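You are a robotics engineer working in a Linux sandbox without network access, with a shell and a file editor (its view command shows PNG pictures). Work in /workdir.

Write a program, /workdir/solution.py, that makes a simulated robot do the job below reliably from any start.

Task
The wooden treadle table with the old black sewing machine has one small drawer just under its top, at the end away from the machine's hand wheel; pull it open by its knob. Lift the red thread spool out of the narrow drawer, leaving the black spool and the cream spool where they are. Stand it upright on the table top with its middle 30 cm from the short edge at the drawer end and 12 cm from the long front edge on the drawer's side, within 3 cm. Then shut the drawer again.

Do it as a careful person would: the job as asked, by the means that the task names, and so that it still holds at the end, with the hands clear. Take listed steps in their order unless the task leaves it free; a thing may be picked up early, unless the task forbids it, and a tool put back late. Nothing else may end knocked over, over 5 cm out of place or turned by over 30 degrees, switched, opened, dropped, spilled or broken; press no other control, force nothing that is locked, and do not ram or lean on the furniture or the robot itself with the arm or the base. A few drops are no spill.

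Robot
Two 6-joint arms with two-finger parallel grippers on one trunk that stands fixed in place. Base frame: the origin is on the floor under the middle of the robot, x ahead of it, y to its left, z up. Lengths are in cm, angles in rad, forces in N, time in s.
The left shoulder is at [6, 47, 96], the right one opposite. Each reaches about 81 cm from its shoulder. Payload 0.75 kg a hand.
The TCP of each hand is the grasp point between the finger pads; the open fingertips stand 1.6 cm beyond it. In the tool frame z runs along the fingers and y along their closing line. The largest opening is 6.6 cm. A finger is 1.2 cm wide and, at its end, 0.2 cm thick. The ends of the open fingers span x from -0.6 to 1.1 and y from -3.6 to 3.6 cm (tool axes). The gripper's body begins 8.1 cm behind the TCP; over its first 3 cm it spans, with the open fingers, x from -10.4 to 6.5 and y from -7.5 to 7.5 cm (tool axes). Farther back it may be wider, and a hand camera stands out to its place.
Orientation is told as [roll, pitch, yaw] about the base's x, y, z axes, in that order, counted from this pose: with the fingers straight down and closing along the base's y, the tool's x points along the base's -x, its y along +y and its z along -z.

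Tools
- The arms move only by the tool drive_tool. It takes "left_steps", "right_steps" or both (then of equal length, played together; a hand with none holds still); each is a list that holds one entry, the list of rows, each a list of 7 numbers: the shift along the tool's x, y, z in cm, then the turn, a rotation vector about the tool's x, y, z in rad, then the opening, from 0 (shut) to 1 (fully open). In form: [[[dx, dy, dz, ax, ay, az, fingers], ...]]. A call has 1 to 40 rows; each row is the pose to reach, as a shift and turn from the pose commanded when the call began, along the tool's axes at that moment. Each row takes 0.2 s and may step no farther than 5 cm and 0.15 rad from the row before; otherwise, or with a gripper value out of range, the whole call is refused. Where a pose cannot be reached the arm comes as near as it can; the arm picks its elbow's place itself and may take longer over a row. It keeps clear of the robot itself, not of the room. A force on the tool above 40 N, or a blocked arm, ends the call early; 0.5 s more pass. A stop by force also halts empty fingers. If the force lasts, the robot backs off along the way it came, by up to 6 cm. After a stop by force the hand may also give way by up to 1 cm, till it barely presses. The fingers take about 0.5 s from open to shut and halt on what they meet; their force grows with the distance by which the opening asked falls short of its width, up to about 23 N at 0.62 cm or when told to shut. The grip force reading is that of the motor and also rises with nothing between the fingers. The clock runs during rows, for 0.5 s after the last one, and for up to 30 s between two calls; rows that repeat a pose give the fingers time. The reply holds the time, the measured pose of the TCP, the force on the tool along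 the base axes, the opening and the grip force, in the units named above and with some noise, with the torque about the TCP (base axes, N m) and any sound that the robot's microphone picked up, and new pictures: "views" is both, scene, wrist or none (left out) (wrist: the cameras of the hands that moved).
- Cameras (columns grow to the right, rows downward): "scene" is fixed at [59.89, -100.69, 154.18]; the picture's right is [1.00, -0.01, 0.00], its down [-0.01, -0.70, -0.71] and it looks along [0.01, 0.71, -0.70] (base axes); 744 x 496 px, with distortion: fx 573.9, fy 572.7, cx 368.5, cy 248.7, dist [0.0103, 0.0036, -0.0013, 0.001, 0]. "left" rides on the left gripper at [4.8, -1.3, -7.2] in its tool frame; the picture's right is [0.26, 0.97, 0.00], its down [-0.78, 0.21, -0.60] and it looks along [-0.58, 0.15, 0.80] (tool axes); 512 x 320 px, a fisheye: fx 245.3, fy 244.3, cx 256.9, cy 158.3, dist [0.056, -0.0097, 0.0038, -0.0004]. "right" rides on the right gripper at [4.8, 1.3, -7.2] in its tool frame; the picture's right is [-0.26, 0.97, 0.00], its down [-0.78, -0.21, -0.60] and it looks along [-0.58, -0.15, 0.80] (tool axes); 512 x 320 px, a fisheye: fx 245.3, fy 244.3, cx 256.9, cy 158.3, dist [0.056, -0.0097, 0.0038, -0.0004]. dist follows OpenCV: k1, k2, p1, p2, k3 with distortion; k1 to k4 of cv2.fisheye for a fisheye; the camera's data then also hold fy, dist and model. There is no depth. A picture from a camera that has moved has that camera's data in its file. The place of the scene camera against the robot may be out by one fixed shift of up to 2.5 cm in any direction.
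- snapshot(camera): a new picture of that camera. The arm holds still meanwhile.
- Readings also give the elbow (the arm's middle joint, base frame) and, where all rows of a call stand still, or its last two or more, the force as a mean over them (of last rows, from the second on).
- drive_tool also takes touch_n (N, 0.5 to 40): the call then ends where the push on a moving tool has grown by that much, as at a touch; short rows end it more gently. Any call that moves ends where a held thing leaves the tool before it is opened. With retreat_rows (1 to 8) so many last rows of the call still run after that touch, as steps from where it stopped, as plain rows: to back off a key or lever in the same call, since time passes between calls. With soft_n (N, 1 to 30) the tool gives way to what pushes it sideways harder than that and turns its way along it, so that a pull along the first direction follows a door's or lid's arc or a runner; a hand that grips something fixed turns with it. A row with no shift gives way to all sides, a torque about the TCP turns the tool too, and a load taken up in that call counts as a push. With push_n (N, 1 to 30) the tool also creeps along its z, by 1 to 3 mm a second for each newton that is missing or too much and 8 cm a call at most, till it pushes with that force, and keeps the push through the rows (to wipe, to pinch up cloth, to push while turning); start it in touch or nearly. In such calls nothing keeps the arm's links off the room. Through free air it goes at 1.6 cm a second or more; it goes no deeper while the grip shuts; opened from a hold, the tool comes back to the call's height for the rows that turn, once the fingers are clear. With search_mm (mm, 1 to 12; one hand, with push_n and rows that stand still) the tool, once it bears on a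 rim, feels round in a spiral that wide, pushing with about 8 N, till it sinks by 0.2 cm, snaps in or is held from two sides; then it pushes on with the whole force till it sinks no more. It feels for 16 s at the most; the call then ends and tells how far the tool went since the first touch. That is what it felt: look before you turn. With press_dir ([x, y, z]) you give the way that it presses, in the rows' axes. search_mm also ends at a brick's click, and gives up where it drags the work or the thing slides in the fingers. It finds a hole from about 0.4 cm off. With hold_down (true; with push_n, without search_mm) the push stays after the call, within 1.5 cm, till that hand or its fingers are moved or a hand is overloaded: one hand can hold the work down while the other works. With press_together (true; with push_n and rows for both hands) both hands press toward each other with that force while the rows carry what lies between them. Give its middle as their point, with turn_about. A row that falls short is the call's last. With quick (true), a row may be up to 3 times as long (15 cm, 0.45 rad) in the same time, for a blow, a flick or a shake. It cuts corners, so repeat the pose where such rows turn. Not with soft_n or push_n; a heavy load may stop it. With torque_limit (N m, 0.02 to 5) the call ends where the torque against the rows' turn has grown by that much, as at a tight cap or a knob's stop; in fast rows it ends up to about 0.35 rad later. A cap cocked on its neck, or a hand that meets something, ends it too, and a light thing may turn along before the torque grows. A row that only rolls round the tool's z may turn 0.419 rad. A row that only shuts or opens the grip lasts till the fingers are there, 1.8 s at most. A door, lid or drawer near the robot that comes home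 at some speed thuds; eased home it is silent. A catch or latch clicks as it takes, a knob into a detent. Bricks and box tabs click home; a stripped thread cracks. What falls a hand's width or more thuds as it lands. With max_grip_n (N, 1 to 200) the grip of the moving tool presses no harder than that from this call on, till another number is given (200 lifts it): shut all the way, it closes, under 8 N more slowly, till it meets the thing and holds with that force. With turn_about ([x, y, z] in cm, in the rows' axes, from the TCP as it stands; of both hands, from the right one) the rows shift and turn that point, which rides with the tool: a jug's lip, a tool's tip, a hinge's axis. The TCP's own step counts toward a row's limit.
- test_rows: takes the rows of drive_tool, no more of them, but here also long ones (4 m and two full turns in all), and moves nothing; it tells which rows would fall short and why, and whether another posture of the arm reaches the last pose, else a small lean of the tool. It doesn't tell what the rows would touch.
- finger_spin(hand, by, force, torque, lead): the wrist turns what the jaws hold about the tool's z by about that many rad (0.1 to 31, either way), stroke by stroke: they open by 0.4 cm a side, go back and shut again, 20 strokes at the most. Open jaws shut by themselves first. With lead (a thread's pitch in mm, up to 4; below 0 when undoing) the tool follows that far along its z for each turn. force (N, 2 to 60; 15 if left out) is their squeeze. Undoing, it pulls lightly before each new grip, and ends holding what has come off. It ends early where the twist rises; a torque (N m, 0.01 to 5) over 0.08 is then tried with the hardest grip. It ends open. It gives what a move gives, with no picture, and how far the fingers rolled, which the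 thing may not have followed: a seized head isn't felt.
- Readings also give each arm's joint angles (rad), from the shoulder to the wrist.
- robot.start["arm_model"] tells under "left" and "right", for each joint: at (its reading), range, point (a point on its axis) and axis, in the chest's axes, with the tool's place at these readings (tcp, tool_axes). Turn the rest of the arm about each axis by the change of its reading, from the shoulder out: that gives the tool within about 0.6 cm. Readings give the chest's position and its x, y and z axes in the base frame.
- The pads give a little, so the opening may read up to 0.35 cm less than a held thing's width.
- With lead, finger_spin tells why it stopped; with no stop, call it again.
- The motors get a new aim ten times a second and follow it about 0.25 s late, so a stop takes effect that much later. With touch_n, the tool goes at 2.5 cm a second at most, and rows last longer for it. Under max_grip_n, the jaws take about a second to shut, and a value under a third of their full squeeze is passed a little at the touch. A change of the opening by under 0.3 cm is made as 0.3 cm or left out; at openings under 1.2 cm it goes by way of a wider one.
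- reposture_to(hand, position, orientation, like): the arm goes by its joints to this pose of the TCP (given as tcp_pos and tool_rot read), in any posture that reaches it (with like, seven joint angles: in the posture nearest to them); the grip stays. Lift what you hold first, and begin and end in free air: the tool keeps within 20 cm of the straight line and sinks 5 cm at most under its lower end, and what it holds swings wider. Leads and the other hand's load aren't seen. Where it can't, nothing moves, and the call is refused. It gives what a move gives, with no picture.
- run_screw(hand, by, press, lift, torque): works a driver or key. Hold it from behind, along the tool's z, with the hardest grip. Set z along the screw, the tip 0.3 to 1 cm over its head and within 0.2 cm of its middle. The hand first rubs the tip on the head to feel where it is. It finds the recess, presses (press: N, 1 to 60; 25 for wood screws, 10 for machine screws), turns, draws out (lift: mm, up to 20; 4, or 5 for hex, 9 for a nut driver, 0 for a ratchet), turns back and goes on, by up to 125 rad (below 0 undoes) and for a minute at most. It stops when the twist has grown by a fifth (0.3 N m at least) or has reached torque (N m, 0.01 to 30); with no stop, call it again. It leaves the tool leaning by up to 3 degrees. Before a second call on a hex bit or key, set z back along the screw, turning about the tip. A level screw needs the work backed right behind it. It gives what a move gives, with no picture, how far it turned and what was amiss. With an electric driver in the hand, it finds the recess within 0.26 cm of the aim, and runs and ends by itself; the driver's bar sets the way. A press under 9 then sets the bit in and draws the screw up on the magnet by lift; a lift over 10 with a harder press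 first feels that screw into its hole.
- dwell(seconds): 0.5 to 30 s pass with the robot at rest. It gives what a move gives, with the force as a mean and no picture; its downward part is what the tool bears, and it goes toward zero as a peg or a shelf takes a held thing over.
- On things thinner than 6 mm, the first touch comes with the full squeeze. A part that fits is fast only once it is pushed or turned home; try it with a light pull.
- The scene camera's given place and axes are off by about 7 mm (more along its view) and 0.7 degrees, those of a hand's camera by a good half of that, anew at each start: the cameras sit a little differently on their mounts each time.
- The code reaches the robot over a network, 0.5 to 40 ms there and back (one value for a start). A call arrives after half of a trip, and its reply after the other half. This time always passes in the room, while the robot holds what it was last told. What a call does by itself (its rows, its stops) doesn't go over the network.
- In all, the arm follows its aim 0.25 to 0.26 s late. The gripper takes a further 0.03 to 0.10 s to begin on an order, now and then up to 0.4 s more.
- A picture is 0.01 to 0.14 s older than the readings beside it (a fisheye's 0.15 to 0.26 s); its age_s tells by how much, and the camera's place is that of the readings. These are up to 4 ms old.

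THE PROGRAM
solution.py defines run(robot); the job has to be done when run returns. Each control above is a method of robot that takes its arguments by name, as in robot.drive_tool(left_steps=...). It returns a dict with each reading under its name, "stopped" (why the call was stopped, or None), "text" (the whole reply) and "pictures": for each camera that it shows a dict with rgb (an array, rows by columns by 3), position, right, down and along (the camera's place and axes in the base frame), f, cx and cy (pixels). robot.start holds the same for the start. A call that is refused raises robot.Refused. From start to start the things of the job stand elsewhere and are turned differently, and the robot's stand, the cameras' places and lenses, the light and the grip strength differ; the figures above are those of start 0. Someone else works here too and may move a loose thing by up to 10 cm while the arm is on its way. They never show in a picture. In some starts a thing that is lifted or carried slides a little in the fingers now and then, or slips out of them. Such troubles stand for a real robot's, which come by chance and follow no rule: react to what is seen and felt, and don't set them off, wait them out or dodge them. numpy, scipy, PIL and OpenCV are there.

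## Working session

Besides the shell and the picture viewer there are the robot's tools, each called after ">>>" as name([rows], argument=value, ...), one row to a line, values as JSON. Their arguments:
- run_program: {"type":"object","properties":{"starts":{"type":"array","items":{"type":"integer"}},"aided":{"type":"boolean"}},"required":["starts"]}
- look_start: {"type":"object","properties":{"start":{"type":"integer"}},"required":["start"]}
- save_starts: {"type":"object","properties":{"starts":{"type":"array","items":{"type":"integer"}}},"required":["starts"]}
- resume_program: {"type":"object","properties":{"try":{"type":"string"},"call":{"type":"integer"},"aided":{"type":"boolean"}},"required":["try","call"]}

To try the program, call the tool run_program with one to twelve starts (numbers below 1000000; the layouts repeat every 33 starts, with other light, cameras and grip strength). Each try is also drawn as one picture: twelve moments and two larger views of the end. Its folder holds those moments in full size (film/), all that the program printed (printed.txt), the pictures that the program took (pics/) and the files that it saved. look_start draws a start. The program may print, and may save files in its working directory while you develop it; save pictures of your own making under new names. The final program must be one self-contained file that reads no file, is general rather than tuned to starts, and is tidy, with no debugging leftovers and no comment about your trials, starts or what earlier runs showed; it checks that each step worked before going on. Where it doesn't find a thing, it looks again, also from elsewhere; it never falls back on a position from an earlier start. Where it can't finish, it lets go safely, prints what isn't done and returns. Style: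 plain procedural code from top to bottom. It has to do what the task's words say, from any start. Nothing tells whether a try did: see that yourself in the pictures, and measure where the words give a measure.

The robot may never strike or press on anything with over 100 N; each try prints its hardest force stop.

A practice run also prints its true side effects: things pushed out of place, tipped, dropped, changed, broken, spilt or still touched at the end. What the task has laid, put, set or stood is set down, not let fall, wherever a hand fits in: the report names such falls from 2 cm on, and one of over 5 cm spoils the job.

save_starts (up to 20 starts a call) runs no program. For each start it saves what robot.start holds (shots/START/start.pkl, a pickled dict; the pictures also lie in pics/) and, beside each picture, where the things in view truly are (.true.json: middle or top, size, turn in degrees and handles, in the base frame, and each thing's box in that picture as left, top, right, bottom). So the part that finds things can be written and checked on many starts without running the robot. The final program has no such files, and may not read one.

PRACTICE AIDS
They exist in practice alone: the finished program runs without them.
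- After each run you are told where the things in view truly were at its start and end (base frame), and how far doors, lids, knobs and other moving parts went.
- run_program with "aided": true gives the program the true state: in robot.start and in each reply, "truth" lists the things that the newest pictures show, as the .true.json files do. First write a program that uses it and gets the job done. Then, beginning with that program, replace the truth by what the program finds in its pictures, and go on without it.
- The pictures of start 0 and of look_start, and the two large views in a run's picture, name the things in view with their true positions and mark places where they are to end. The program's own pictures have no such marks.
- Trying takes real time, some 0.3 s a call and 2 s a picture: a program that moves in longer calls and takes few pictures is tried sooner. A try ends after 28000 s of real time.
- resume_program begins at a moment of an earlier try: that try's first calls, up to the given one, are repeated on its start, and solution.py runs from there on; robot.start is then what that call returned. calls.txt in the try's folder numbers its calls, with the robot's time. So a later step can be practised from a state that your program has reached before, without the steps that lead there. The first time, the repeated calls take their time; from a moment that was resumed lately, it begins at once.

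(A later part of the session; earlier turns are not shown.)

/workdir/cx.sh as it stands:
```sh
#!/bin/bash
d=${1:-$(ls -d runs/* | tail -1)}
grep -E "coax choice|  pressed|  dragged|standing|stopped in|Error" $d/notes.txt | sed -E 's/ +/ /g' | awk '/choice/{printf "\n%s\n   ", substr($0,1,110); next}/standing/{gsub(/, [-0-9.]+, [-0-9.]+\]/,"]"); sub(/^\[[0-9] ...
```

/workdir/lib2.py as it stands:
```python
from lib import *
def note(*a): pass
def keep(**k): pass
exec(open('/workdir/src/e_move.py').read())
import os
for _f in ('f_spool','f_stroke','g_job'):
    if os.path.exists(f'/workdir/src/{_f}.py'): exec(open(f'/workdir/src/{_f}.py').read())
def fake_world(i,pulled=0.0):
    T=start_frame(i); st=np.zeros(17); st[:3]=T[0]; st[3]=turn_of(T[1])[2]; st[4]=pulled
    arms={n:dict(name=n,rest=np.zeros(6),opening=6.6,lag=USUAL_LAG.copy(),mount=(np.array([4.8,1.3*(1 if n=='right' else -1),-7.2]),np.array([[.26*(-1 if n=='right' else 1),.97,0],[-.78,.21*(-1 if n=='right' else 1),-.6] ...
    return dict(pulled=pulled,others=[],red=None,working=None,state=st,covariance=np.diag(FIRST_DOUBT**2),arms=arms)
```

```bash
cd /workdir; for s in 37 49; do ./cx.sh runs/041_start$s; grep "coax plan" runs/041_start$s/notes.txt | tail -8 | cut -c1-160; done; for s in 33 50 45 56 39; do echo == $s; ./cx.sh runs/041_start$s | cut -c1-170; done
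```

```text
 => standing [-7.63, -13.77] [5.68, -8.52] [4.56, -13.79]
[48] coax choice left 0.3 0.74 [4.91, 60.24, -88.36, 1.25, 0.75, 0.81, 0.6, 19.08, 9.03]
     [0.0, 0.01, -0.3]  [0.02, 0.06, -0.29]  [0.0, 0.09, -0.23] => standing [-7.69, -13.86] [5.21, -8.3] [5.58, -11.18]
[86] coax choice left -0.77 12.5 [3.17, 48.21, 90.0, 0.91, 0.52, 8.46, 4.24, 8.0]
   
[86] coax plan left 8 -1.95 room -0.69 ease 1.71 worth -0.11 end [-2.71, 1.95] [7.52, 62.0, -90.0, 0.92, 0.05, 9.33, 0.62, 8.0]
[86] coax plan left 8 -1.8 room -0.77 ease 1.63 worth 0.35 end [-2.72, 2.05] [3.17, 48.21, 90.0, 0.91, 0.52, 8.46, 4.24, 8.0]
[86] coax plan left 9 -2.77 room -0.5 ease 0.4 worth -0.52 end [4.6, 2.97] [24.51, 60.28, -90.03, 0.7, 0.64, 0.61, 0.68, 7.02, 2.84]
[86] coax plan left 9 -2.66 room -0.5 ease 0.92 worth -0.51 end [4.54, 2.97] [17.6, 59.14, 90.01, 0.7, 0.64, 0.67, 0.66, 20.62, -8.45]
[86] coax plan right 8 -4.64 room -0.82 ease -0.53 worth -0.55 end [-2.44, 0.74] [45.0, 61.63, -90.0, 0.3, 0.47, 41.73, -27.99, 8.0]
[86] coax plan right 8 -4.43 room -0.86 ease -0.36 worth -0.45 end [-2.42, 0.75] [45.0, 60.29, 90.0, 0.3, 0.56, 3.33, -28.0, 7.98]
[86] coax plan right 9 -3.25 room -0.68 ease 0.49 worth -0.31 end [4.58, 2.97] [40.54, 61.71, -88.94, 0.87, 0.83, 0.64, 0.64, 10.09, -17.83]
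[86] coax plan right 9 -3.46 room -0.81 ease 0.49 worth -0.2 end [4.0, 2.97] [40.68, 61.43, 95.27, 0.97, 1.49, 1.21, 0.61, 18.61, -17.53]
 => standing [-1.2, -8.45] [-13.12, -8.45] [4.95, -8.81]
[50] coax choice right -0.1 0.74 [11.84, 63.65, -110.0, 1.28, 1.34, 0.98, 0.53, 18.99, 5.44]
    STOP [66] feel [4.92, -10.47, -1.57] [-0.43, 0.24, 0.51] [-2.0, 2 => standing [-1.18, -8.45] [-13.12, -8.48] [4.91, -8.77]
[76] coax choice right -0.05 0.39 [10.89, 54.9, 96.11, 1.1, 0.46, 0.6, 0.69, 23.5, -5.74]
     [0.1, -0.14, 0.09]  [0.26, -0.08, -0.02]  [0.3, -0.01, 0.02] => standing [-1.33, -8.45] [-13.16, -8.48] [4.69, -8.4]
[112] coax choice right 0.01 0.65 [10.19, 54.78, 97.19, 1.07, 0.49, 0.64, 0.8, 28.51, -8.1]
     [-0.02, -0.14, 0.1]  [0.27, -0.13, 0.16]  [0.28, -0.17, 0.1] => standing [-1.32, -8.39] [-13.15, -8.45] [4.11, -8.42]
[148] coax choice right 0.12 0.3 [8.62, 54.88, 98.15, 0.97, 0.52, 0.6, 0.73, 18.19, 8.64]
   
[148] coax plan left 8 -1.65 room -0.21 ease 0.29 worth -0.52 end [2.45, 2.44] [-0.86, 62.0, -90.0, 0.3, 0.05, 15.23, 18.72, 1.73]
[148] coax plan left 8 -2.0 room -0.37 ease 0.4 worth -0.45 end [2.35, 2.32] [-4.86, 62.0, 90.0, 0.71, 0.05, 10.82, 25.21, 1.86]
[148] coax plan left 9 -1.59 room 0.03 ease 0.41 worth -1.18 end [3.5, 2.97] [-4.3, 51.54, -95.51, 0.87, 0.2, 0.6, 0.72, 9.24, -12.97]
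[148] coax plan left 9 -0.77 room 0.06 ease 0.4 worth -0.41 end [3.5, 2.97] [-6.93, 51.96, 86.46, 0.9, 0.35, 0.6, 0.78, 18.65, 4.11]
[148] coax plan right 8 -2.14 room -0.54 ease 1.05 worth -0.47 end [1.09, 0.4] [19.35, 62.0, -90.0, 0.48, 0.05, 14.17, 21.18, 3.95]
[148] coax plan right 8 -1.5 room -0.2 ease 0.3 worth -0.69 end [1.98, 1.81] [0.75, 62.0, 90.0, 0.3, 0.05, 3.0, 28.0, 2.42]
[148] coax plan right 9 -0.43 room 0.09 ease 1.4 worth -0.24 end [3.49, 2.97] [10.74, 54.68, -81.55, 0.99, 0.49, 0.6, 0.73, 28.73, 4.81]
[148] coax plan right 9 -0.33 room 0.12 ease 1.56 worth -0.2 end [3.5, 2.97] [8.62, 54.88, 98.15, 0.97, 0.52, 0.6, 0.73, 18.19, 8.64]
== 33
 => standing [1.2, -9.08] [-6.14, -14.36] [6.71, -14.56]
[68] coax choice right 0.3 4.45 [-0.02, 58.86, 90.0, 0.76, 0.28, 20.29, 1.9, 8.0]
     [0.29, 0.08, 0.28]  [0.3, 0.18, 0.18]  [0.42, 0.2, 0.21] => standing [-5.8, -8.58] [-6.16, -14.37] [6.09, -14.27] => standing [-5.94, -8.61] [-6.12, -14.36] [6.63, -
[176] coax choice right 0.78 4.03 [10.93, 51.16, 90.0, 1.2, 0.6, 15.22, 0.03, 5.93]
     [0.22, 0.1, 0.13]  [0.3, 0.09, 0.12]  [0.23, 0.03, 0.06] => standing [-5.98, -14.36] [-11.31, -9.33] [6.59, -14.52]
[206] coax choice right 1.02 0.06 [9.24, 35.78, -90.0, 1.16, 0.6, 41.69, 0.0, 1.3]
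    => standing [-5.97, -14.36] [-11.34, -9.3] [6.29, -14.32]
[222] coax choice right 1.01 0.08 [10.41, 37.04, -90.0, 1.17, 0.6, 45.0, 0.0, 1.96]
   
== 50
 => standing [-5.59, -10.09] [2.64, -9.8] [-17.26, -10.12]
[70] coax choice left 0.09 2.98 [-0.11, 62.0, -90.0, 0.8, 0.12, 3.68, -0.66, 3.64]
     [0.14, -0.1, -0.04]  [0.48, 0.17, -0.03]  [0.48, 0.26, -0.11] => standing [-1.42, -9.27] [-5.57, -10.12] [-17.29, -10.15]
[110] coax choice right 0.31 4.52 [45.0, 44.82, -90.0, 0.89, 0.6, 26.86, 22.14, 4.71]
     [0.32, 0.38, 0.54]  [0.06, 0.4, -0.09]  [0.03, 0.33, -0.17] => standing [-3.78, -13.9] [-5.54, -10.12] [-17.21, -10.09]
== 45
 => standing [-6.99, -14.08] [5.64, -8.52] [5.23, -14.07]
[69] coax choice right 0.14 0.69 [9.71, 59.25, 91.09, 1.26, 0.91, 0.75, 0.68, 12.9, -7.01]
     [-0.1, 0.06, -0.14]  [-0.02, 0.04, -0.1]  [-0.06, 0.09, -0.12] => standing [-7.03, -14.08] [4.91, -8.42] [5.96, -14.31]
[107] coax choice right 0.16 1.08 [4.71, 57.54, 90.01, 1.25, 0.96, 1.12, 0.8, 8.42, -14.59]
     [-0.04, -0.01, -0.05]  [-0.13, 0.05, -0.09]  [-0.06, 0.03, -0.15] => standing [-7.04, -14.05] [3.93, -8.46] [5.95, -14.37]
[144] coax choice right 0.27 1.2 [9.8, 57.54, 90.05, 1.13, 1.14, 1.24, 0.6, 20.54, -3.58]
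     [-0.02, -0.09, -0.07]  [-0.12, -0.02, -0.15]  [-0.09, -0.04, -0.12] => standing [-7.26, -14.05] [2.51, -8.36] [5.95, -14.33]
[179] coax choice right 0.3 1.12 [12.1, 57.55, 89.86, 1.11, 1.16, 1.1, 0.65, 22.64, -18.6]
     [0.05, -0.03, -0.05]  [0.07, -0.05, -0.19]  [-0.05, 0.01, -0.22] => standing [1.54, -8.43] [-7.2, -14.07] [6.05, -14.32]
[212] coax choice right 0.24 5.15 [15.49, 61.68, -90.0, 0.52, 0.31, 10.92, 9.4, 4.49]
     [0.12, 0.29, -0.02]  [0.17, 0.2, -0.04]  [0.08, 0.36, -0.07] => standing [-2.15, -9.98] [-7.23, -14.05] [6.59, -14.26] STOP [315] slid 1.7 1.34 2.12 [-4.5, -4.2, 3.6
== 56
 => standing [4.23, -13.48] [-1.02, -8.48] [-13.08, -8.46]
[48] coax choice left -0.05 0.94 [4.85, 56.09, -81.74, 1.24, 1.35, 1.47, 0.61, 18.83, 0.64]
     [0.2, 1.46, 0.09]  [0.23, 0.06, 0.29]  [0.18, 0.14, 0.3] => standing [-1.62, -8.77] [2.96, -13.17] [-13.05, -8.49]
[84] coax choice left -0.01 8.04 [-0.05, 62.0, -90.0, 0.9, 0.05, 4.19, -0.47, 8.0]
     [0.06, -0.18, 0.1]  [0.38, 0.31, 0.1]  [0.36, 0.32, 0.19] => standing [-4.48, -12.73] [-1.48, -8.76] [-13.01, -8.45]
== 39
 => standing [0.75, -12.48] [-17.27, -8.52] [-11.32, -12.48]
[72] coax choice right 0.59 1.49 [-89.12, -29.82, 1.37, 1.25, 0.45, 0.93, 0.7, 89.91, 0.0]
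     [-0.11, 0.01, -0.26]  [-0.05, 0.24, -0.18]  [-0.09, 0.19, -0.1] => standing [-17.42, -9.3] [0.72, -12.45] [-11.28, -12.46]
[97] coax choice right 0.7 2.08 [-84.82, -29.63, 4.87, 1.32, 1.0, 1.48, 0.8, 89.64, 0.0]
     [-0.04, 0.34, -0.09]  [0.02, 0.36, 0.11]  [0.03, 0.42, 0.2] => standing [0.72, -12.48] [-17.36, -10.61] [-11.3, -12.45] STOP [264] slid 2.3 1.49 1.9 [-1.7, 2.7, 1.9]
```

```bash
cd /workdir && sed -n '/^\[10[0-9]\] standing/,/^\[24[0-9]\] pinched/p' runs/041_start33/notes.txt | grep -vE "coax plan|path |vantage|look " | cut -c1-170 | head -70; grep -E "standing|red in" runs/041_start37/notes.txt; grep -E "^\[(7[89]|8[0-6])\] look" runs/041_start37/notes.txt | cut -c1-140; python3 s11.py 041_start37/84 041_start37/86
```

```text
[105] standing [-5.8, -8.58, 88.06, 41.84] [-6.16, -14.37, 64.18, -0.99] [6.09, -14.27, 4.0, -5.26]
[105] red in drawer [-5.8, -8.58, -6.8, 0.0, 0.0, 1.0, 88.06, 41.84] [-5.8, -8.58, -6.8, 0.0, 0.0, 1.0, 88.06, 41.84]
[105] mark
[105] pinch plan left 0.53 0.58 2.55 1.17 [-89.98, 5.77, 0.0, 1.58, 4.89, 0.99, 0.22, 0.15, 5.15]
[105] pinch plan right 0.94 0.76 1.01 0.79 [87.14, 28.87, 0.0, 0.98, 5.1, 0.98, -0.19, 0.0, 6.0]
[107] red again [-6.0, -8.51, -6.8, -0.2, 0.07, 26.44, 0.75]
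[111] red again [-6.43, -8.47, -6.8, -0.43, 0.04, 33.35, 1.0]
[112]   feel [-6.37, -8.44, -2.43] [0.31, 0.05, 0.57] [-4.5, -7.1, 9.1] 
[112] pinched 5.08
[122] standing [-5.94, -8.61, 78.94, 31.98] [-6.12, -14.36, 59.54, -1.13] [6.63, -14.46, 4.15, -4.96]
[122] red in drawer [-5.94, -8.61, -6.8, 0.0, 0.0, 1.0, 78.94, 31.98] [-5.94, -8.61, -6.8, 0.0, 0.0, 1.0, 78.94, 31.98]
[122] mark
[122] pinch plan left 0.53 0.74 2.69 1.35 [-89.95, 6.09, 0.0, 1.56, 4.88, 0.47, -0.1, 0.0, 1.42]
[122] pinch plan right 0.97 0.83 1.07 0.72 [87.56, 28.55, 0.0, 0.99, 5.21, 0.96, -0.18, 0.05, 5.63]
[124] red again [-5.97, -8.58, -6.8, -0.03, 0.03, 23.02, 0.65]
[130] red again [-6.27, -8.45, -6.8, -0.3, 0.13, 34.87, 1.0]
[131]   feel [-6.59, -8.66, -2.44] [0.32, -0.05, 0.51] [-11.3, -14.4, 11.3] 
[131] pinched 5.2
[141] standing [-5.84, -8.64, 89.85, 37.22] [-6.03, -14.33, 60.46, -1.2] [6.87, -14.23, -0.42, -4.6]
[141] red in drawer [-5.84, -8.64, -6.8, 0.0, 0.0, 1.0, 89.85, 37.22] [-5.84, -8.64, -6.8, 0.0, 0.0, 1.0, 89.85, 37.22]
[141] mark
[141] pinch plan left 0.55 0.77 2.62 1.17 [-89.96, 5.79, 0.0, 1.6, 4.78, 0.49, 0.0, 0.03, 1.11]
[141] pinch plan right 0.95 0.79 1.2 0.95 [86.03, 28.81, 0.0, 0.96, 5.37, 0.92, -0.3, 0.01, 5.93]
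[143] red again [-5.97, -8.51, -6.8, -0.13, 0.13, 25.2, 0.71]
[148] red again [-6.24, -8.48, -6.8, -0.27, 0.03, 34.98, 1.0]
[149]   feel [-6.36, -8.48, -2.24] [0.44, 0.11, 0.5] [-1.7, -2.1, 5.6] 
[149] pinched 5.38
[159] standing [-5.81, -8.64, 84.06, 36.34] [-6.26, -14.27, 53.4, -0.65] [6.5, -14.42, 2.19, -4.28]
[159] red in drawer [-5.81, -8.64, -6.8, 0.0, 0.0, 1.0, 84.06, 36.34] [-5.81, -8.64, -6.8, 0.0, 0.0, 1.0, 84.06, 36.34]
[159] mark
[159] pinch plan left 0.55 0.63 2.54 1.29 [-89.98, 6.18, 0.0, 1.56, 4.91, 0.95, 0.21, 0.23, 5.71]
[159] pinch plan right 0.94 0.77 1.16 1.12 [85.53, 28.7, 0.0, 0.92, 5.16, 0.94, -0.21, 0.42, 4.99]
[161] red again [-5.98, -8.51, -6.8, -0.17, 0.13, 29.56, 0.85]
[164] red again [-6.25, -8.44, -6.8, -0.27, 0.07, 33.2, 1.0]
[165]   feel [-6.33, -8.71, -2.26] [0.12, 0.02, 0.33] [-12.7, -17.0, 9.9] 
[166]   feel [-6.36, -8.68, -2.84] [0.33, -0.01, 0.87] [-5.0, -11.4, 15.1] 
[166] pinched 5.25
[176] standing [-5.79, -8.58, 85.48, 38.21] [-5.95, -14.43, 54.73, -1.28] [6.62, -14.24, 1.38, -5.76]
[176] red in drawer [-5.79, -8.58, -6.8, 0.0, 0.0, 1.0, 85.48, 38.21] [-5.79, -8.58, -6.8, 0.0, 0.0, 1.0, 85.48, 38.21]
[176] mark
[176] pinch plan left 0.52 0.71 2.63 1.17 [-89.96, 5.76, 0.0, 1.59, 5.38, 0.54, 0.3, 0.41, 5.78]
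[176] pinch plan right 0.92 0.75 1.09 1.21 [86.17, 28.46, 0.0, 0.71, 5.25, 0.79, -0.28, 0.79, 3.47]
[176] coax choice right 0.78 4.03 [10.93, 51.16, 90.0, 1.2, 0.6, 15.22, 0.03, 5.93]
[181] red again [-5.55, -8.92, -6.8, 0.24, -0.34, 15.14, 0.65]
[184]   feel [-3.38, -8.52, 0.56] [-0.0, 0.0, 0.02] [-8.0, -12.9, 8.2] 
[185]   feel [-2.89, -8.43, 0.4] [-0.02, -0.02, -0.24] [-5.9, -10.2, 7.9] 
[186]   feel [-2.41, -8.35, 0.25] [0.09, 0.07, 0.21] [-9.5, -12.1, 7.5] 
[187]   feel [-1.92, -8.27, 0.09] [0.04, -0.04, -0.03] [-9.3, -12.5, 8.3] 
[188] TRUE beside [-5.67, -8.61, -6.8, 0.0, -151.0] tip [-0.72, -7.78, -0.94] low [-2.93, -8.18, -3.72]
[189]   pressed [0.22, 0.1, 0.13] [-5.0, -11.3, 10.8]
[190] TRUE pressed [-5.54, -8.55, -6.7, 3.0, -151.0] tip [-0.53, -7.64, -1.68] low [-2.71, -8.07, -4.49]
[191]   dragged [0.3, 0.09, 0.12] [8.8, 13.8, -10.1]
[192] TRUE dragged [-8.3, -8.83, -6.8, 0.0, -152.0] tip [-3.35, -8.23, -1.69] low [-5.54, -8.65, -4.5]
[193]   dragged [0.23, 0.03, 0.06] [7.3, 11.7, -10.6]
[194] TRUE dragged [-11.25, -9.35, -6.8, 0.0, -152.0] tip [-6.34, -8.84, -1.75] low [-8.52, -9.27, -4.56]
[197] TRUE out [-11.25, -9.35, -6.8, 0.0, -153.0] tip [-9.6, -9.6, 2.65] low [-11.79, -10.03, -0.15]
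[206] standing [-5.98, -14.36, 61.74, -0.28] [-11.31, -9.33, 55.08, 15.77] [6.59, -14.52, 3.23, -4.87]
[206] red in drawer [-11.31, -9.33, -6.8, 0.0, 0.0, 1.0, 55.08, 15.77] [-11.31, -9.31, -6.8, 0.0, 0.0, 1.0, 55.1, 16.31]
[206] mark
[206] pinch plan left 0.81 1.0 2.53 1.3 [-90.0, 6.19, 0.0, 0.83, 5.58, 1.0, 0.01, 0.47, 4.47]
[206] pinch plan right 1.11 1.0 1.98 0.59 [102.99, 28.41, 0.0, 0.45, 5.6, 1.0, -0.11, 0.0, 3.31]
[206] coax choice right 1.02 0.06 [9.24, 35.78, -90.0, 1.16, 0.6, 41.69, 0.0, 1.3]
[208] red again [-12.13, -9.37, -6.8, -0.82, -0.06, 29.74, 0.94]
[211] red again [-12.36, -9.23, -6.8, -0.23, 0.14, 35.92, 1.0]
[212]   feel [-12.45, -9.35, -2.4] [0.1, -0.02, 0.61] [-3.0, -8.7, 15.4] 
[212] pinched 5.45
[222] standing [-5.97, -14.36, 57.81, -0.56] [-11.34, -9.3, 54.31, 14.99] [6.29, -14.32, 3.2, -5.07]
[222] red in drawer [-11.34, -9.3, -6.8, 0.0, 0.0, 1.0, 54.31, 14.99] [-11.28, -9.28, -6.8, 0.0, 0.0, 1.0, 54.05, 16.3]
[222] mark
[222] pinch plan left 0.81 1.0 2.5 1.24 [-89.74, 5.85, 0.0, 0.86, 5.32, 1.0, 0.06, 0.0, 4.65]
[48] standing [-7.63, -13.77, 61.5, -0.01] [5.68, -8.52, 44.17, 44.34] [4.56, -13.79, 18.32, -7.26]
[48] red in drawer [5.68, -8.52, -6.8, 0.0, 0.0, 1.0, 44.17, 44.34] [5.65, -8.47, -6.8, 0.0, 0.0, 1.0, 42.94, 44.28]
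[86] standing [-7.69, -13.86, 55.53, -0.2] [5.21, -8.3, 43.97, 43.66] [5.58, -11.18, 5.35, 6.02]
[86] red in drawer [5.21, -8.3, -6.8, 0.0, 0.0, 1.0, 43.97, 43.66] [5.11, -8.19, -6.8, 0.0, 0.0, 1.0, 42.92, 45.81]
[80] look left x [0.11, -0.01, 0.1, 0.0, -0.55, 0.32, 0.01] share 0.96 sd [0.09, 0.09, 0.05] pulled 22.53 chi 1.24
[82] look left x [0.04, -0.09, -0.04, -0.4, 0.15, 0.23, 0.0] share 0.95 sd [0.17, 0.09, 0.09] pulled 22.53 chi 1.01
[84] look left x [-0.05, -0.08, -0.13, -0.05, 0.09, -0.21, -0.0] share 0.9100000262260437 sd [0.19, 0.11, 0.09] pulled 22.53 chi 0.52
[86] look left x [-0.08, 0.06, 0.09, -0.04, 0.03, -0.1, 0.0] share 0.87 sd [0.15, 0.08, 0.05] pulled 22.53 chi 0.39
```

View /workdir/z.png

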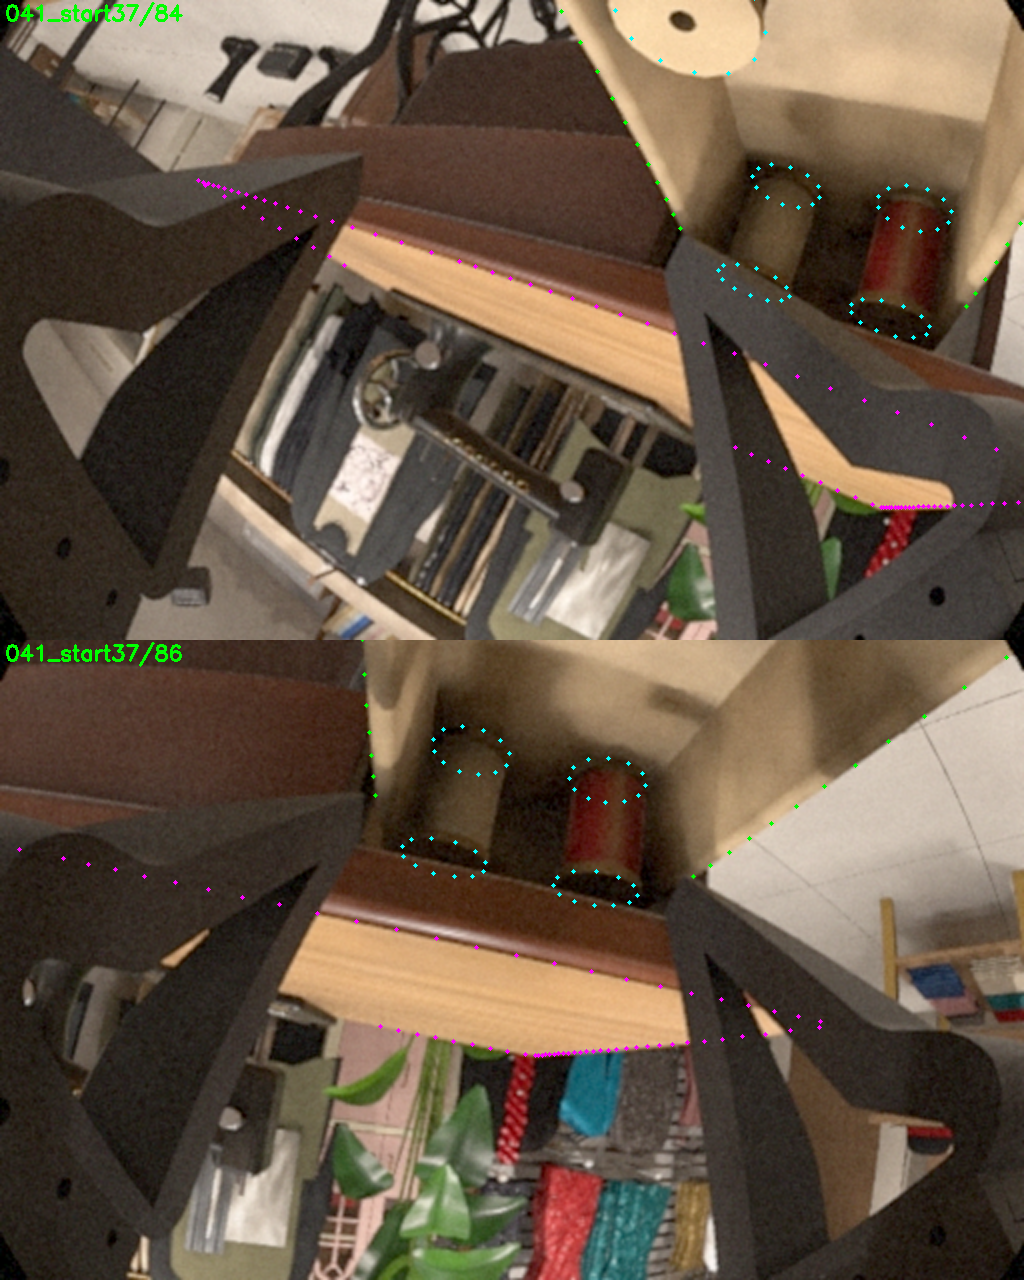

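```bash
cd /workdir && wc -l src/*.py && cat src/d_spools.py && cat src/g_job.py
```

```text
  107 src/a_base.py
  118 src/b_arm.py
  131 src/c_shape.py
  228 src/d_see.py
  121 src/d_spools.py
  371 src/e_move.py
  353 src/f_spool.py
  177 src/f_stroke.py
   75 src/g_job.py
   37 src/z_dev.py
 1718 total
# ---------------------------------------------------------------- finding the spools

def arc(radius, level, count, spread=np.pi):
    """Points on a spool, each with its outward side, in the axes: toward the camera, across, along the spool."""
    angles = (np.arange(count) + 0.5) * 2 * spread / count - spread
    outward = np.c_[np.cos(angles), np.sin(angles), np.zeros(count)]
    return np.c_[radius * outward + level * UP, outward]


SPOOL_RIMS = np.vstack([arc(SPOOL_RADIUS, 2.5, 20), arc(SPOOL_RADIUS, 2.1, 6, 1.0),
                        arc(THREAD_RADIUS, -2.1, 6, 1.0), arc(SPOOL_RADIUS, -2.5, 6, 1.2)])
SPOOL_HOLE = np.vstack([arc(0.12, 2.5, 3), arc(0.55, 2.5, 6)])
SPOOL_THREAD = np.vstack([arc(THREAD_RADIUS, level, 3, 1.1) for level in (-1.85, -1.4, -0.5, 0.5, 1.2, 1.6)])
SPOOL_WOOD = np.vstack([arc(SPOOL_RADIUS, 2.3, 3, 1.1), arc(SPOOL_RADIUS, -2.3, 3, 1.1), arc(1.0, 2.5, 3)])


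def spool_signs(world, view, middles, axes, known, reach):
    """For each of these places: how well the view shows a spool's outline there, and how much red thread."""
    eye = view['eye']
    offset = eye[0] - middles
    axes = axes * np.sign((offset * axes).sum(1, keepdims=True))
    across = unit(np.cross(axes, offset))
    frames = np.stack([np.cross(across, axes), across, axes], 1)
    aside, above = (frames[:, 0] * offset).sum(1)[:, None], (axes * offset).sum(1)[:, None]
    lean = np.minimum(THREAD_RADIUS / aside, 0.95) * np.ones(12)
    outward = np.stack([lean, np.sqrt(1 - lean**2) * np.repeat([-1, 1], 6), 0 * lean], -1)
    sides = np.concatenate([THREAD_RADIUS * outward + np.tile(np.linspace(-1.8, 1.8, 6), 2)[:, None] * UP, outward], -1)

    def shown(local):
        points = middles[:, None] + local[..., :3] @ frames
        uv = pixels(view, eye, points)
        share = (2.5 - local[..., 2]) / np.maximum(above - local[..., 2], 1e-3)
        shaded = np.hypot(local[..., 0] + share * (aside - local[..., 0]), local[..., 1] * (1 - share)) < SPOOL_RADIUS + 0.1
        shaded = np.where(local[..., 2] < 2, shaded, above < 3)
        return points, uv, clear_in(view, uv) & ~hidden(world, eye[0], points, known, 0.15) & ~shaded

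    outline = 0.0
    for local, tangents in ((SPOOL_RIMS, np.cross(UP, SPOOL_RIMS[:, 3:]) @ frames), (sides, axes[:, None])):
        points, uv, seen = shown(local)
        tangent = reach * unit(pixels(view, eye, points + 0.05 * tangents) - uv)
        normal = tangent[..., ::-1] * [1, -1]
        crosswise, lengthwise = [np.linalg.norm(sample(view['tones'], uv + step) - sample(view['tones'], uv - step), axis=-1)
                                 for step in (normal, tangent)]
        outline += (seen * ((crosswise - lengthwise) / (crosswise + lengthwise + 8) - 0.15)).sum(1)
    _, uv, seen = shown(SPOOL_HOLE)
    light = sample(view['tones'], uv)[..., 0]
    dark = np.sort(light[:, 3:], 1)[:, 1] / light[:, :3].mean(1)
    outline += seen.all(1) * (8 * ramp(dark, 1.0, 1.5) - 1)
    thread = 0.0
    for local, weight in ((SPOOL_THREAD, 1), (SPOOL_WOOD, -1)):
        _, uv, seen = shown(local)
        thread += weight * (seen * (ramp(sample(view['red'], uv), 0.03, 0.22) - 0.15)).sum(1)
    return outline, thread


def best_spool(world, views, middles, axes, known, reach):
    """The likeliest of these places, its score, and the part of that which red thread gives."""
    axes = np.broadcast_to(axes, middles.shape)
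    outline, thread = np.sum([spool_signs(world, view, middles, axes, known, reach) for view in views], axis=0)
    score = outline + 0.7 * thread
    for middle, _ in known:
        score[np.linalg.norm(middles - middle, axis=1) < 2.8] = -99
    best = np.argmax(score)
    return (middles[best], axes[best]), score[best], thread[best]


def level_grid(low, high, level, step):
    ticks = [np.arange(a, b + 1e-6, step) for a, b in zip(low, high)]
    return np.stack(np.meshgrid(*ticks, [level]), -1).reshape(-1, 3)


def drawer_grid(world, level, step):
    room = WALL_INNER - SPOOL_RADIUS + 0.2
    return level_grid((DRAWER_FRONT + 1.3 - world['pulled'], DRAWER_V - room),
                      (DRAWER_BACK - 1.3 - world['pulled'], DRAWER_V + room), level, step)


def refine_spool(world, views, spool, known, span=0.3):
    for span, step, reach in ((span, 0.1, 3.0), (0.12, 0.03, 1.5)):
        middles = level_grid(spool[0][:2] - span, spool[0][:2] + span, spool[0][2], step)
        axes = [spool[1]] if upright(spool[1]) else turn(np.linspace(-step, step, 5)[:, None] * UP) @ spool[1]
        fit = max((best_spool(world, views, middles, axis, known, reach) for axis in axes), key=lambda fit: fit[1])
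        spool = fit[0]
    return fit


def find_standing(world, views):
    """The spools that stand in the drawer, each with its score and how red it is."""
    found, grid = [], drawer_grid(world, STANDING_LEVEL, 0.25)
    for _ in range(3):
        known = [spool for spool, _, _ in found]
        spool, score, _ = best_spool(world, views, grid, UP, known, 3.5)
        if score > 6:
            found.append(refine_spool(world, views, spool, known))
    note('standing', *[np.r_[s[0][:2], a, b] for s, a, b in found])  # DEV
    return found


def find_red_on(world, views, grid, known):
    """The red spool, standing or lying where the views are reddest over this grid on a surface."""
    points, redness = grid[None] + SPOOL_RADIUS * UP, 0.0
    for view in views:
        uv = pixels(view, view['eye'], points)
        patches = cv2.blur(ramp(view['red'], 0.18, 0.33), (13, 13))
        redness += sample(patches, uv) * clear_in(view, uv) * ~hidden(world, view['eye'][0], points, known)
    place, fits = grid[np.argmax(redness)], []
    for axis in (UP, *level_way(np.arange(0.0, 180, 12))):
        middles = level_grid(place[:2] - 3.3, place[:2] + 3.3, place[2] + half_height(axis), 0.3)
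        fits.append(best_spool(world, views, middles, axis, known, 3.5))
    return refine_spool(world, views, max(fits, key=likelihood)[0], known)


def likelihood(fit):
    """A half hidden spool is taken to stand unless it looks much more like a lying one."""
    return fit[1] + 6 * upright(fit[0][1])


def is_red(fit):
    return fit[1] + fit[2] > 20 and fit[2] > 4


# ---------------------------------------------------------------- the job

def move_drawer(robot, world, target):
    for _ in range(6):
        if abs(world['pulled'] - target) < 0.4:
            return
        slide_drawer(robot, world, target)
    raise Unfinished('the drawer did not go all the way')


def best_plan(world, plan):
    """The better of the two arms' plans: the arm's name, the room that the plan has, and its other parts."""
    plans = {name: plan(world, arm) for name, arm in world['arms'].items()}
    name = max(plans, key=lambda name: plans[name][0] + 0.1 * (name == world['working']))
    return name, *plans[name][1:]


def bring_spool(robot, world):
    """Look for the red spool and coax or carry it on, till it is seen to stand at its place."""
    wanted_room = 0.3
    for _ in range(20):
        find_red(robot, world)
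        dev_mark(world)  # DEV
        middle, axis = red = world['red']
        if on_top(red) and upright(axis) and np.linalg.norm(middle[:2] - GOAL) < 2:
            return
        in_drawer = upright(axis) and not on_top(red)
        name, room, row = (None, -1, None) if in_drawer and middle[0] > 1.5 else best_plan(world, plan_pinch)
        if in_drawer and room < wanted_room:
            if world['pulled'] < DRAWER_TRAVEL - 0.6:
                move_drawer(robot, world, DRAWER_TRAVEL)
                continue
            stroking, leeway, gain, kind, figures = best_plan(world, plan_stroke)
            note('coax choice', stroking, leeway, gain, figures)  # DEV
            if gain > 0.3 and leeway > (-0.05 if room > 0 else -0.2):
                stroke(robot, world, use_arm(robot, world, stroking), kind, figures)
                continue
        if room < -0.2:
            raise Unfinished('there is no room to take the red spool')
        arm = use_arm(robot, world, name)
        if pinch(robot, world, arm, row):
            stand_spool(robot, world, arm)
        else:
            wanted_room += 0.15
    raise Unfinished('the red spool did not get to its place')


def run(robot):
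    world = {'pulled': 0.0, 'others': [], 'red': None, 'working': None, 'caution': 0.0,
             'state': np.zeros(len(FIRST_DOUBT)), 'covariance': np.diag(FIRST_DOUBT**2),
             'arms': {name: new_arm(robot, name) for name in HANDS}}
    steps_left = ['open the drawer', 'stand the red spool at its place', 'shut the drawer']
    try:
        dev_truth(robot, world, None, '')  # DEV
        locate_table(robot, world)
        move_drawer(robot, world, DRAWER_TRAVEL)
        steps_left.pop(0)
        bring_spool(robot, world)
        steps_left.pop(0)
        world['others'] = []
        move_drawer(robot, world, 0.0)
        steps_left = ['make sure that the red spool is still at its place']
        bring_spool(robot, world)
        print('Done: the red spool stands at its place and the drawer is shut.')
    except (Unfinished, robot.Refused) as reason:
        print(f"Stopped because {reason}. Not done: {'; '.join(steps_left)}.")
    if world['working']:
        arm = world['arms'][world['working']]
        with suppress(robot.Refused):
            if arm['held']:
                set_down(robot, world, arm)
            set_fingers(robot, arm, FULL_OPENING)
            park(robot, arm)
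```

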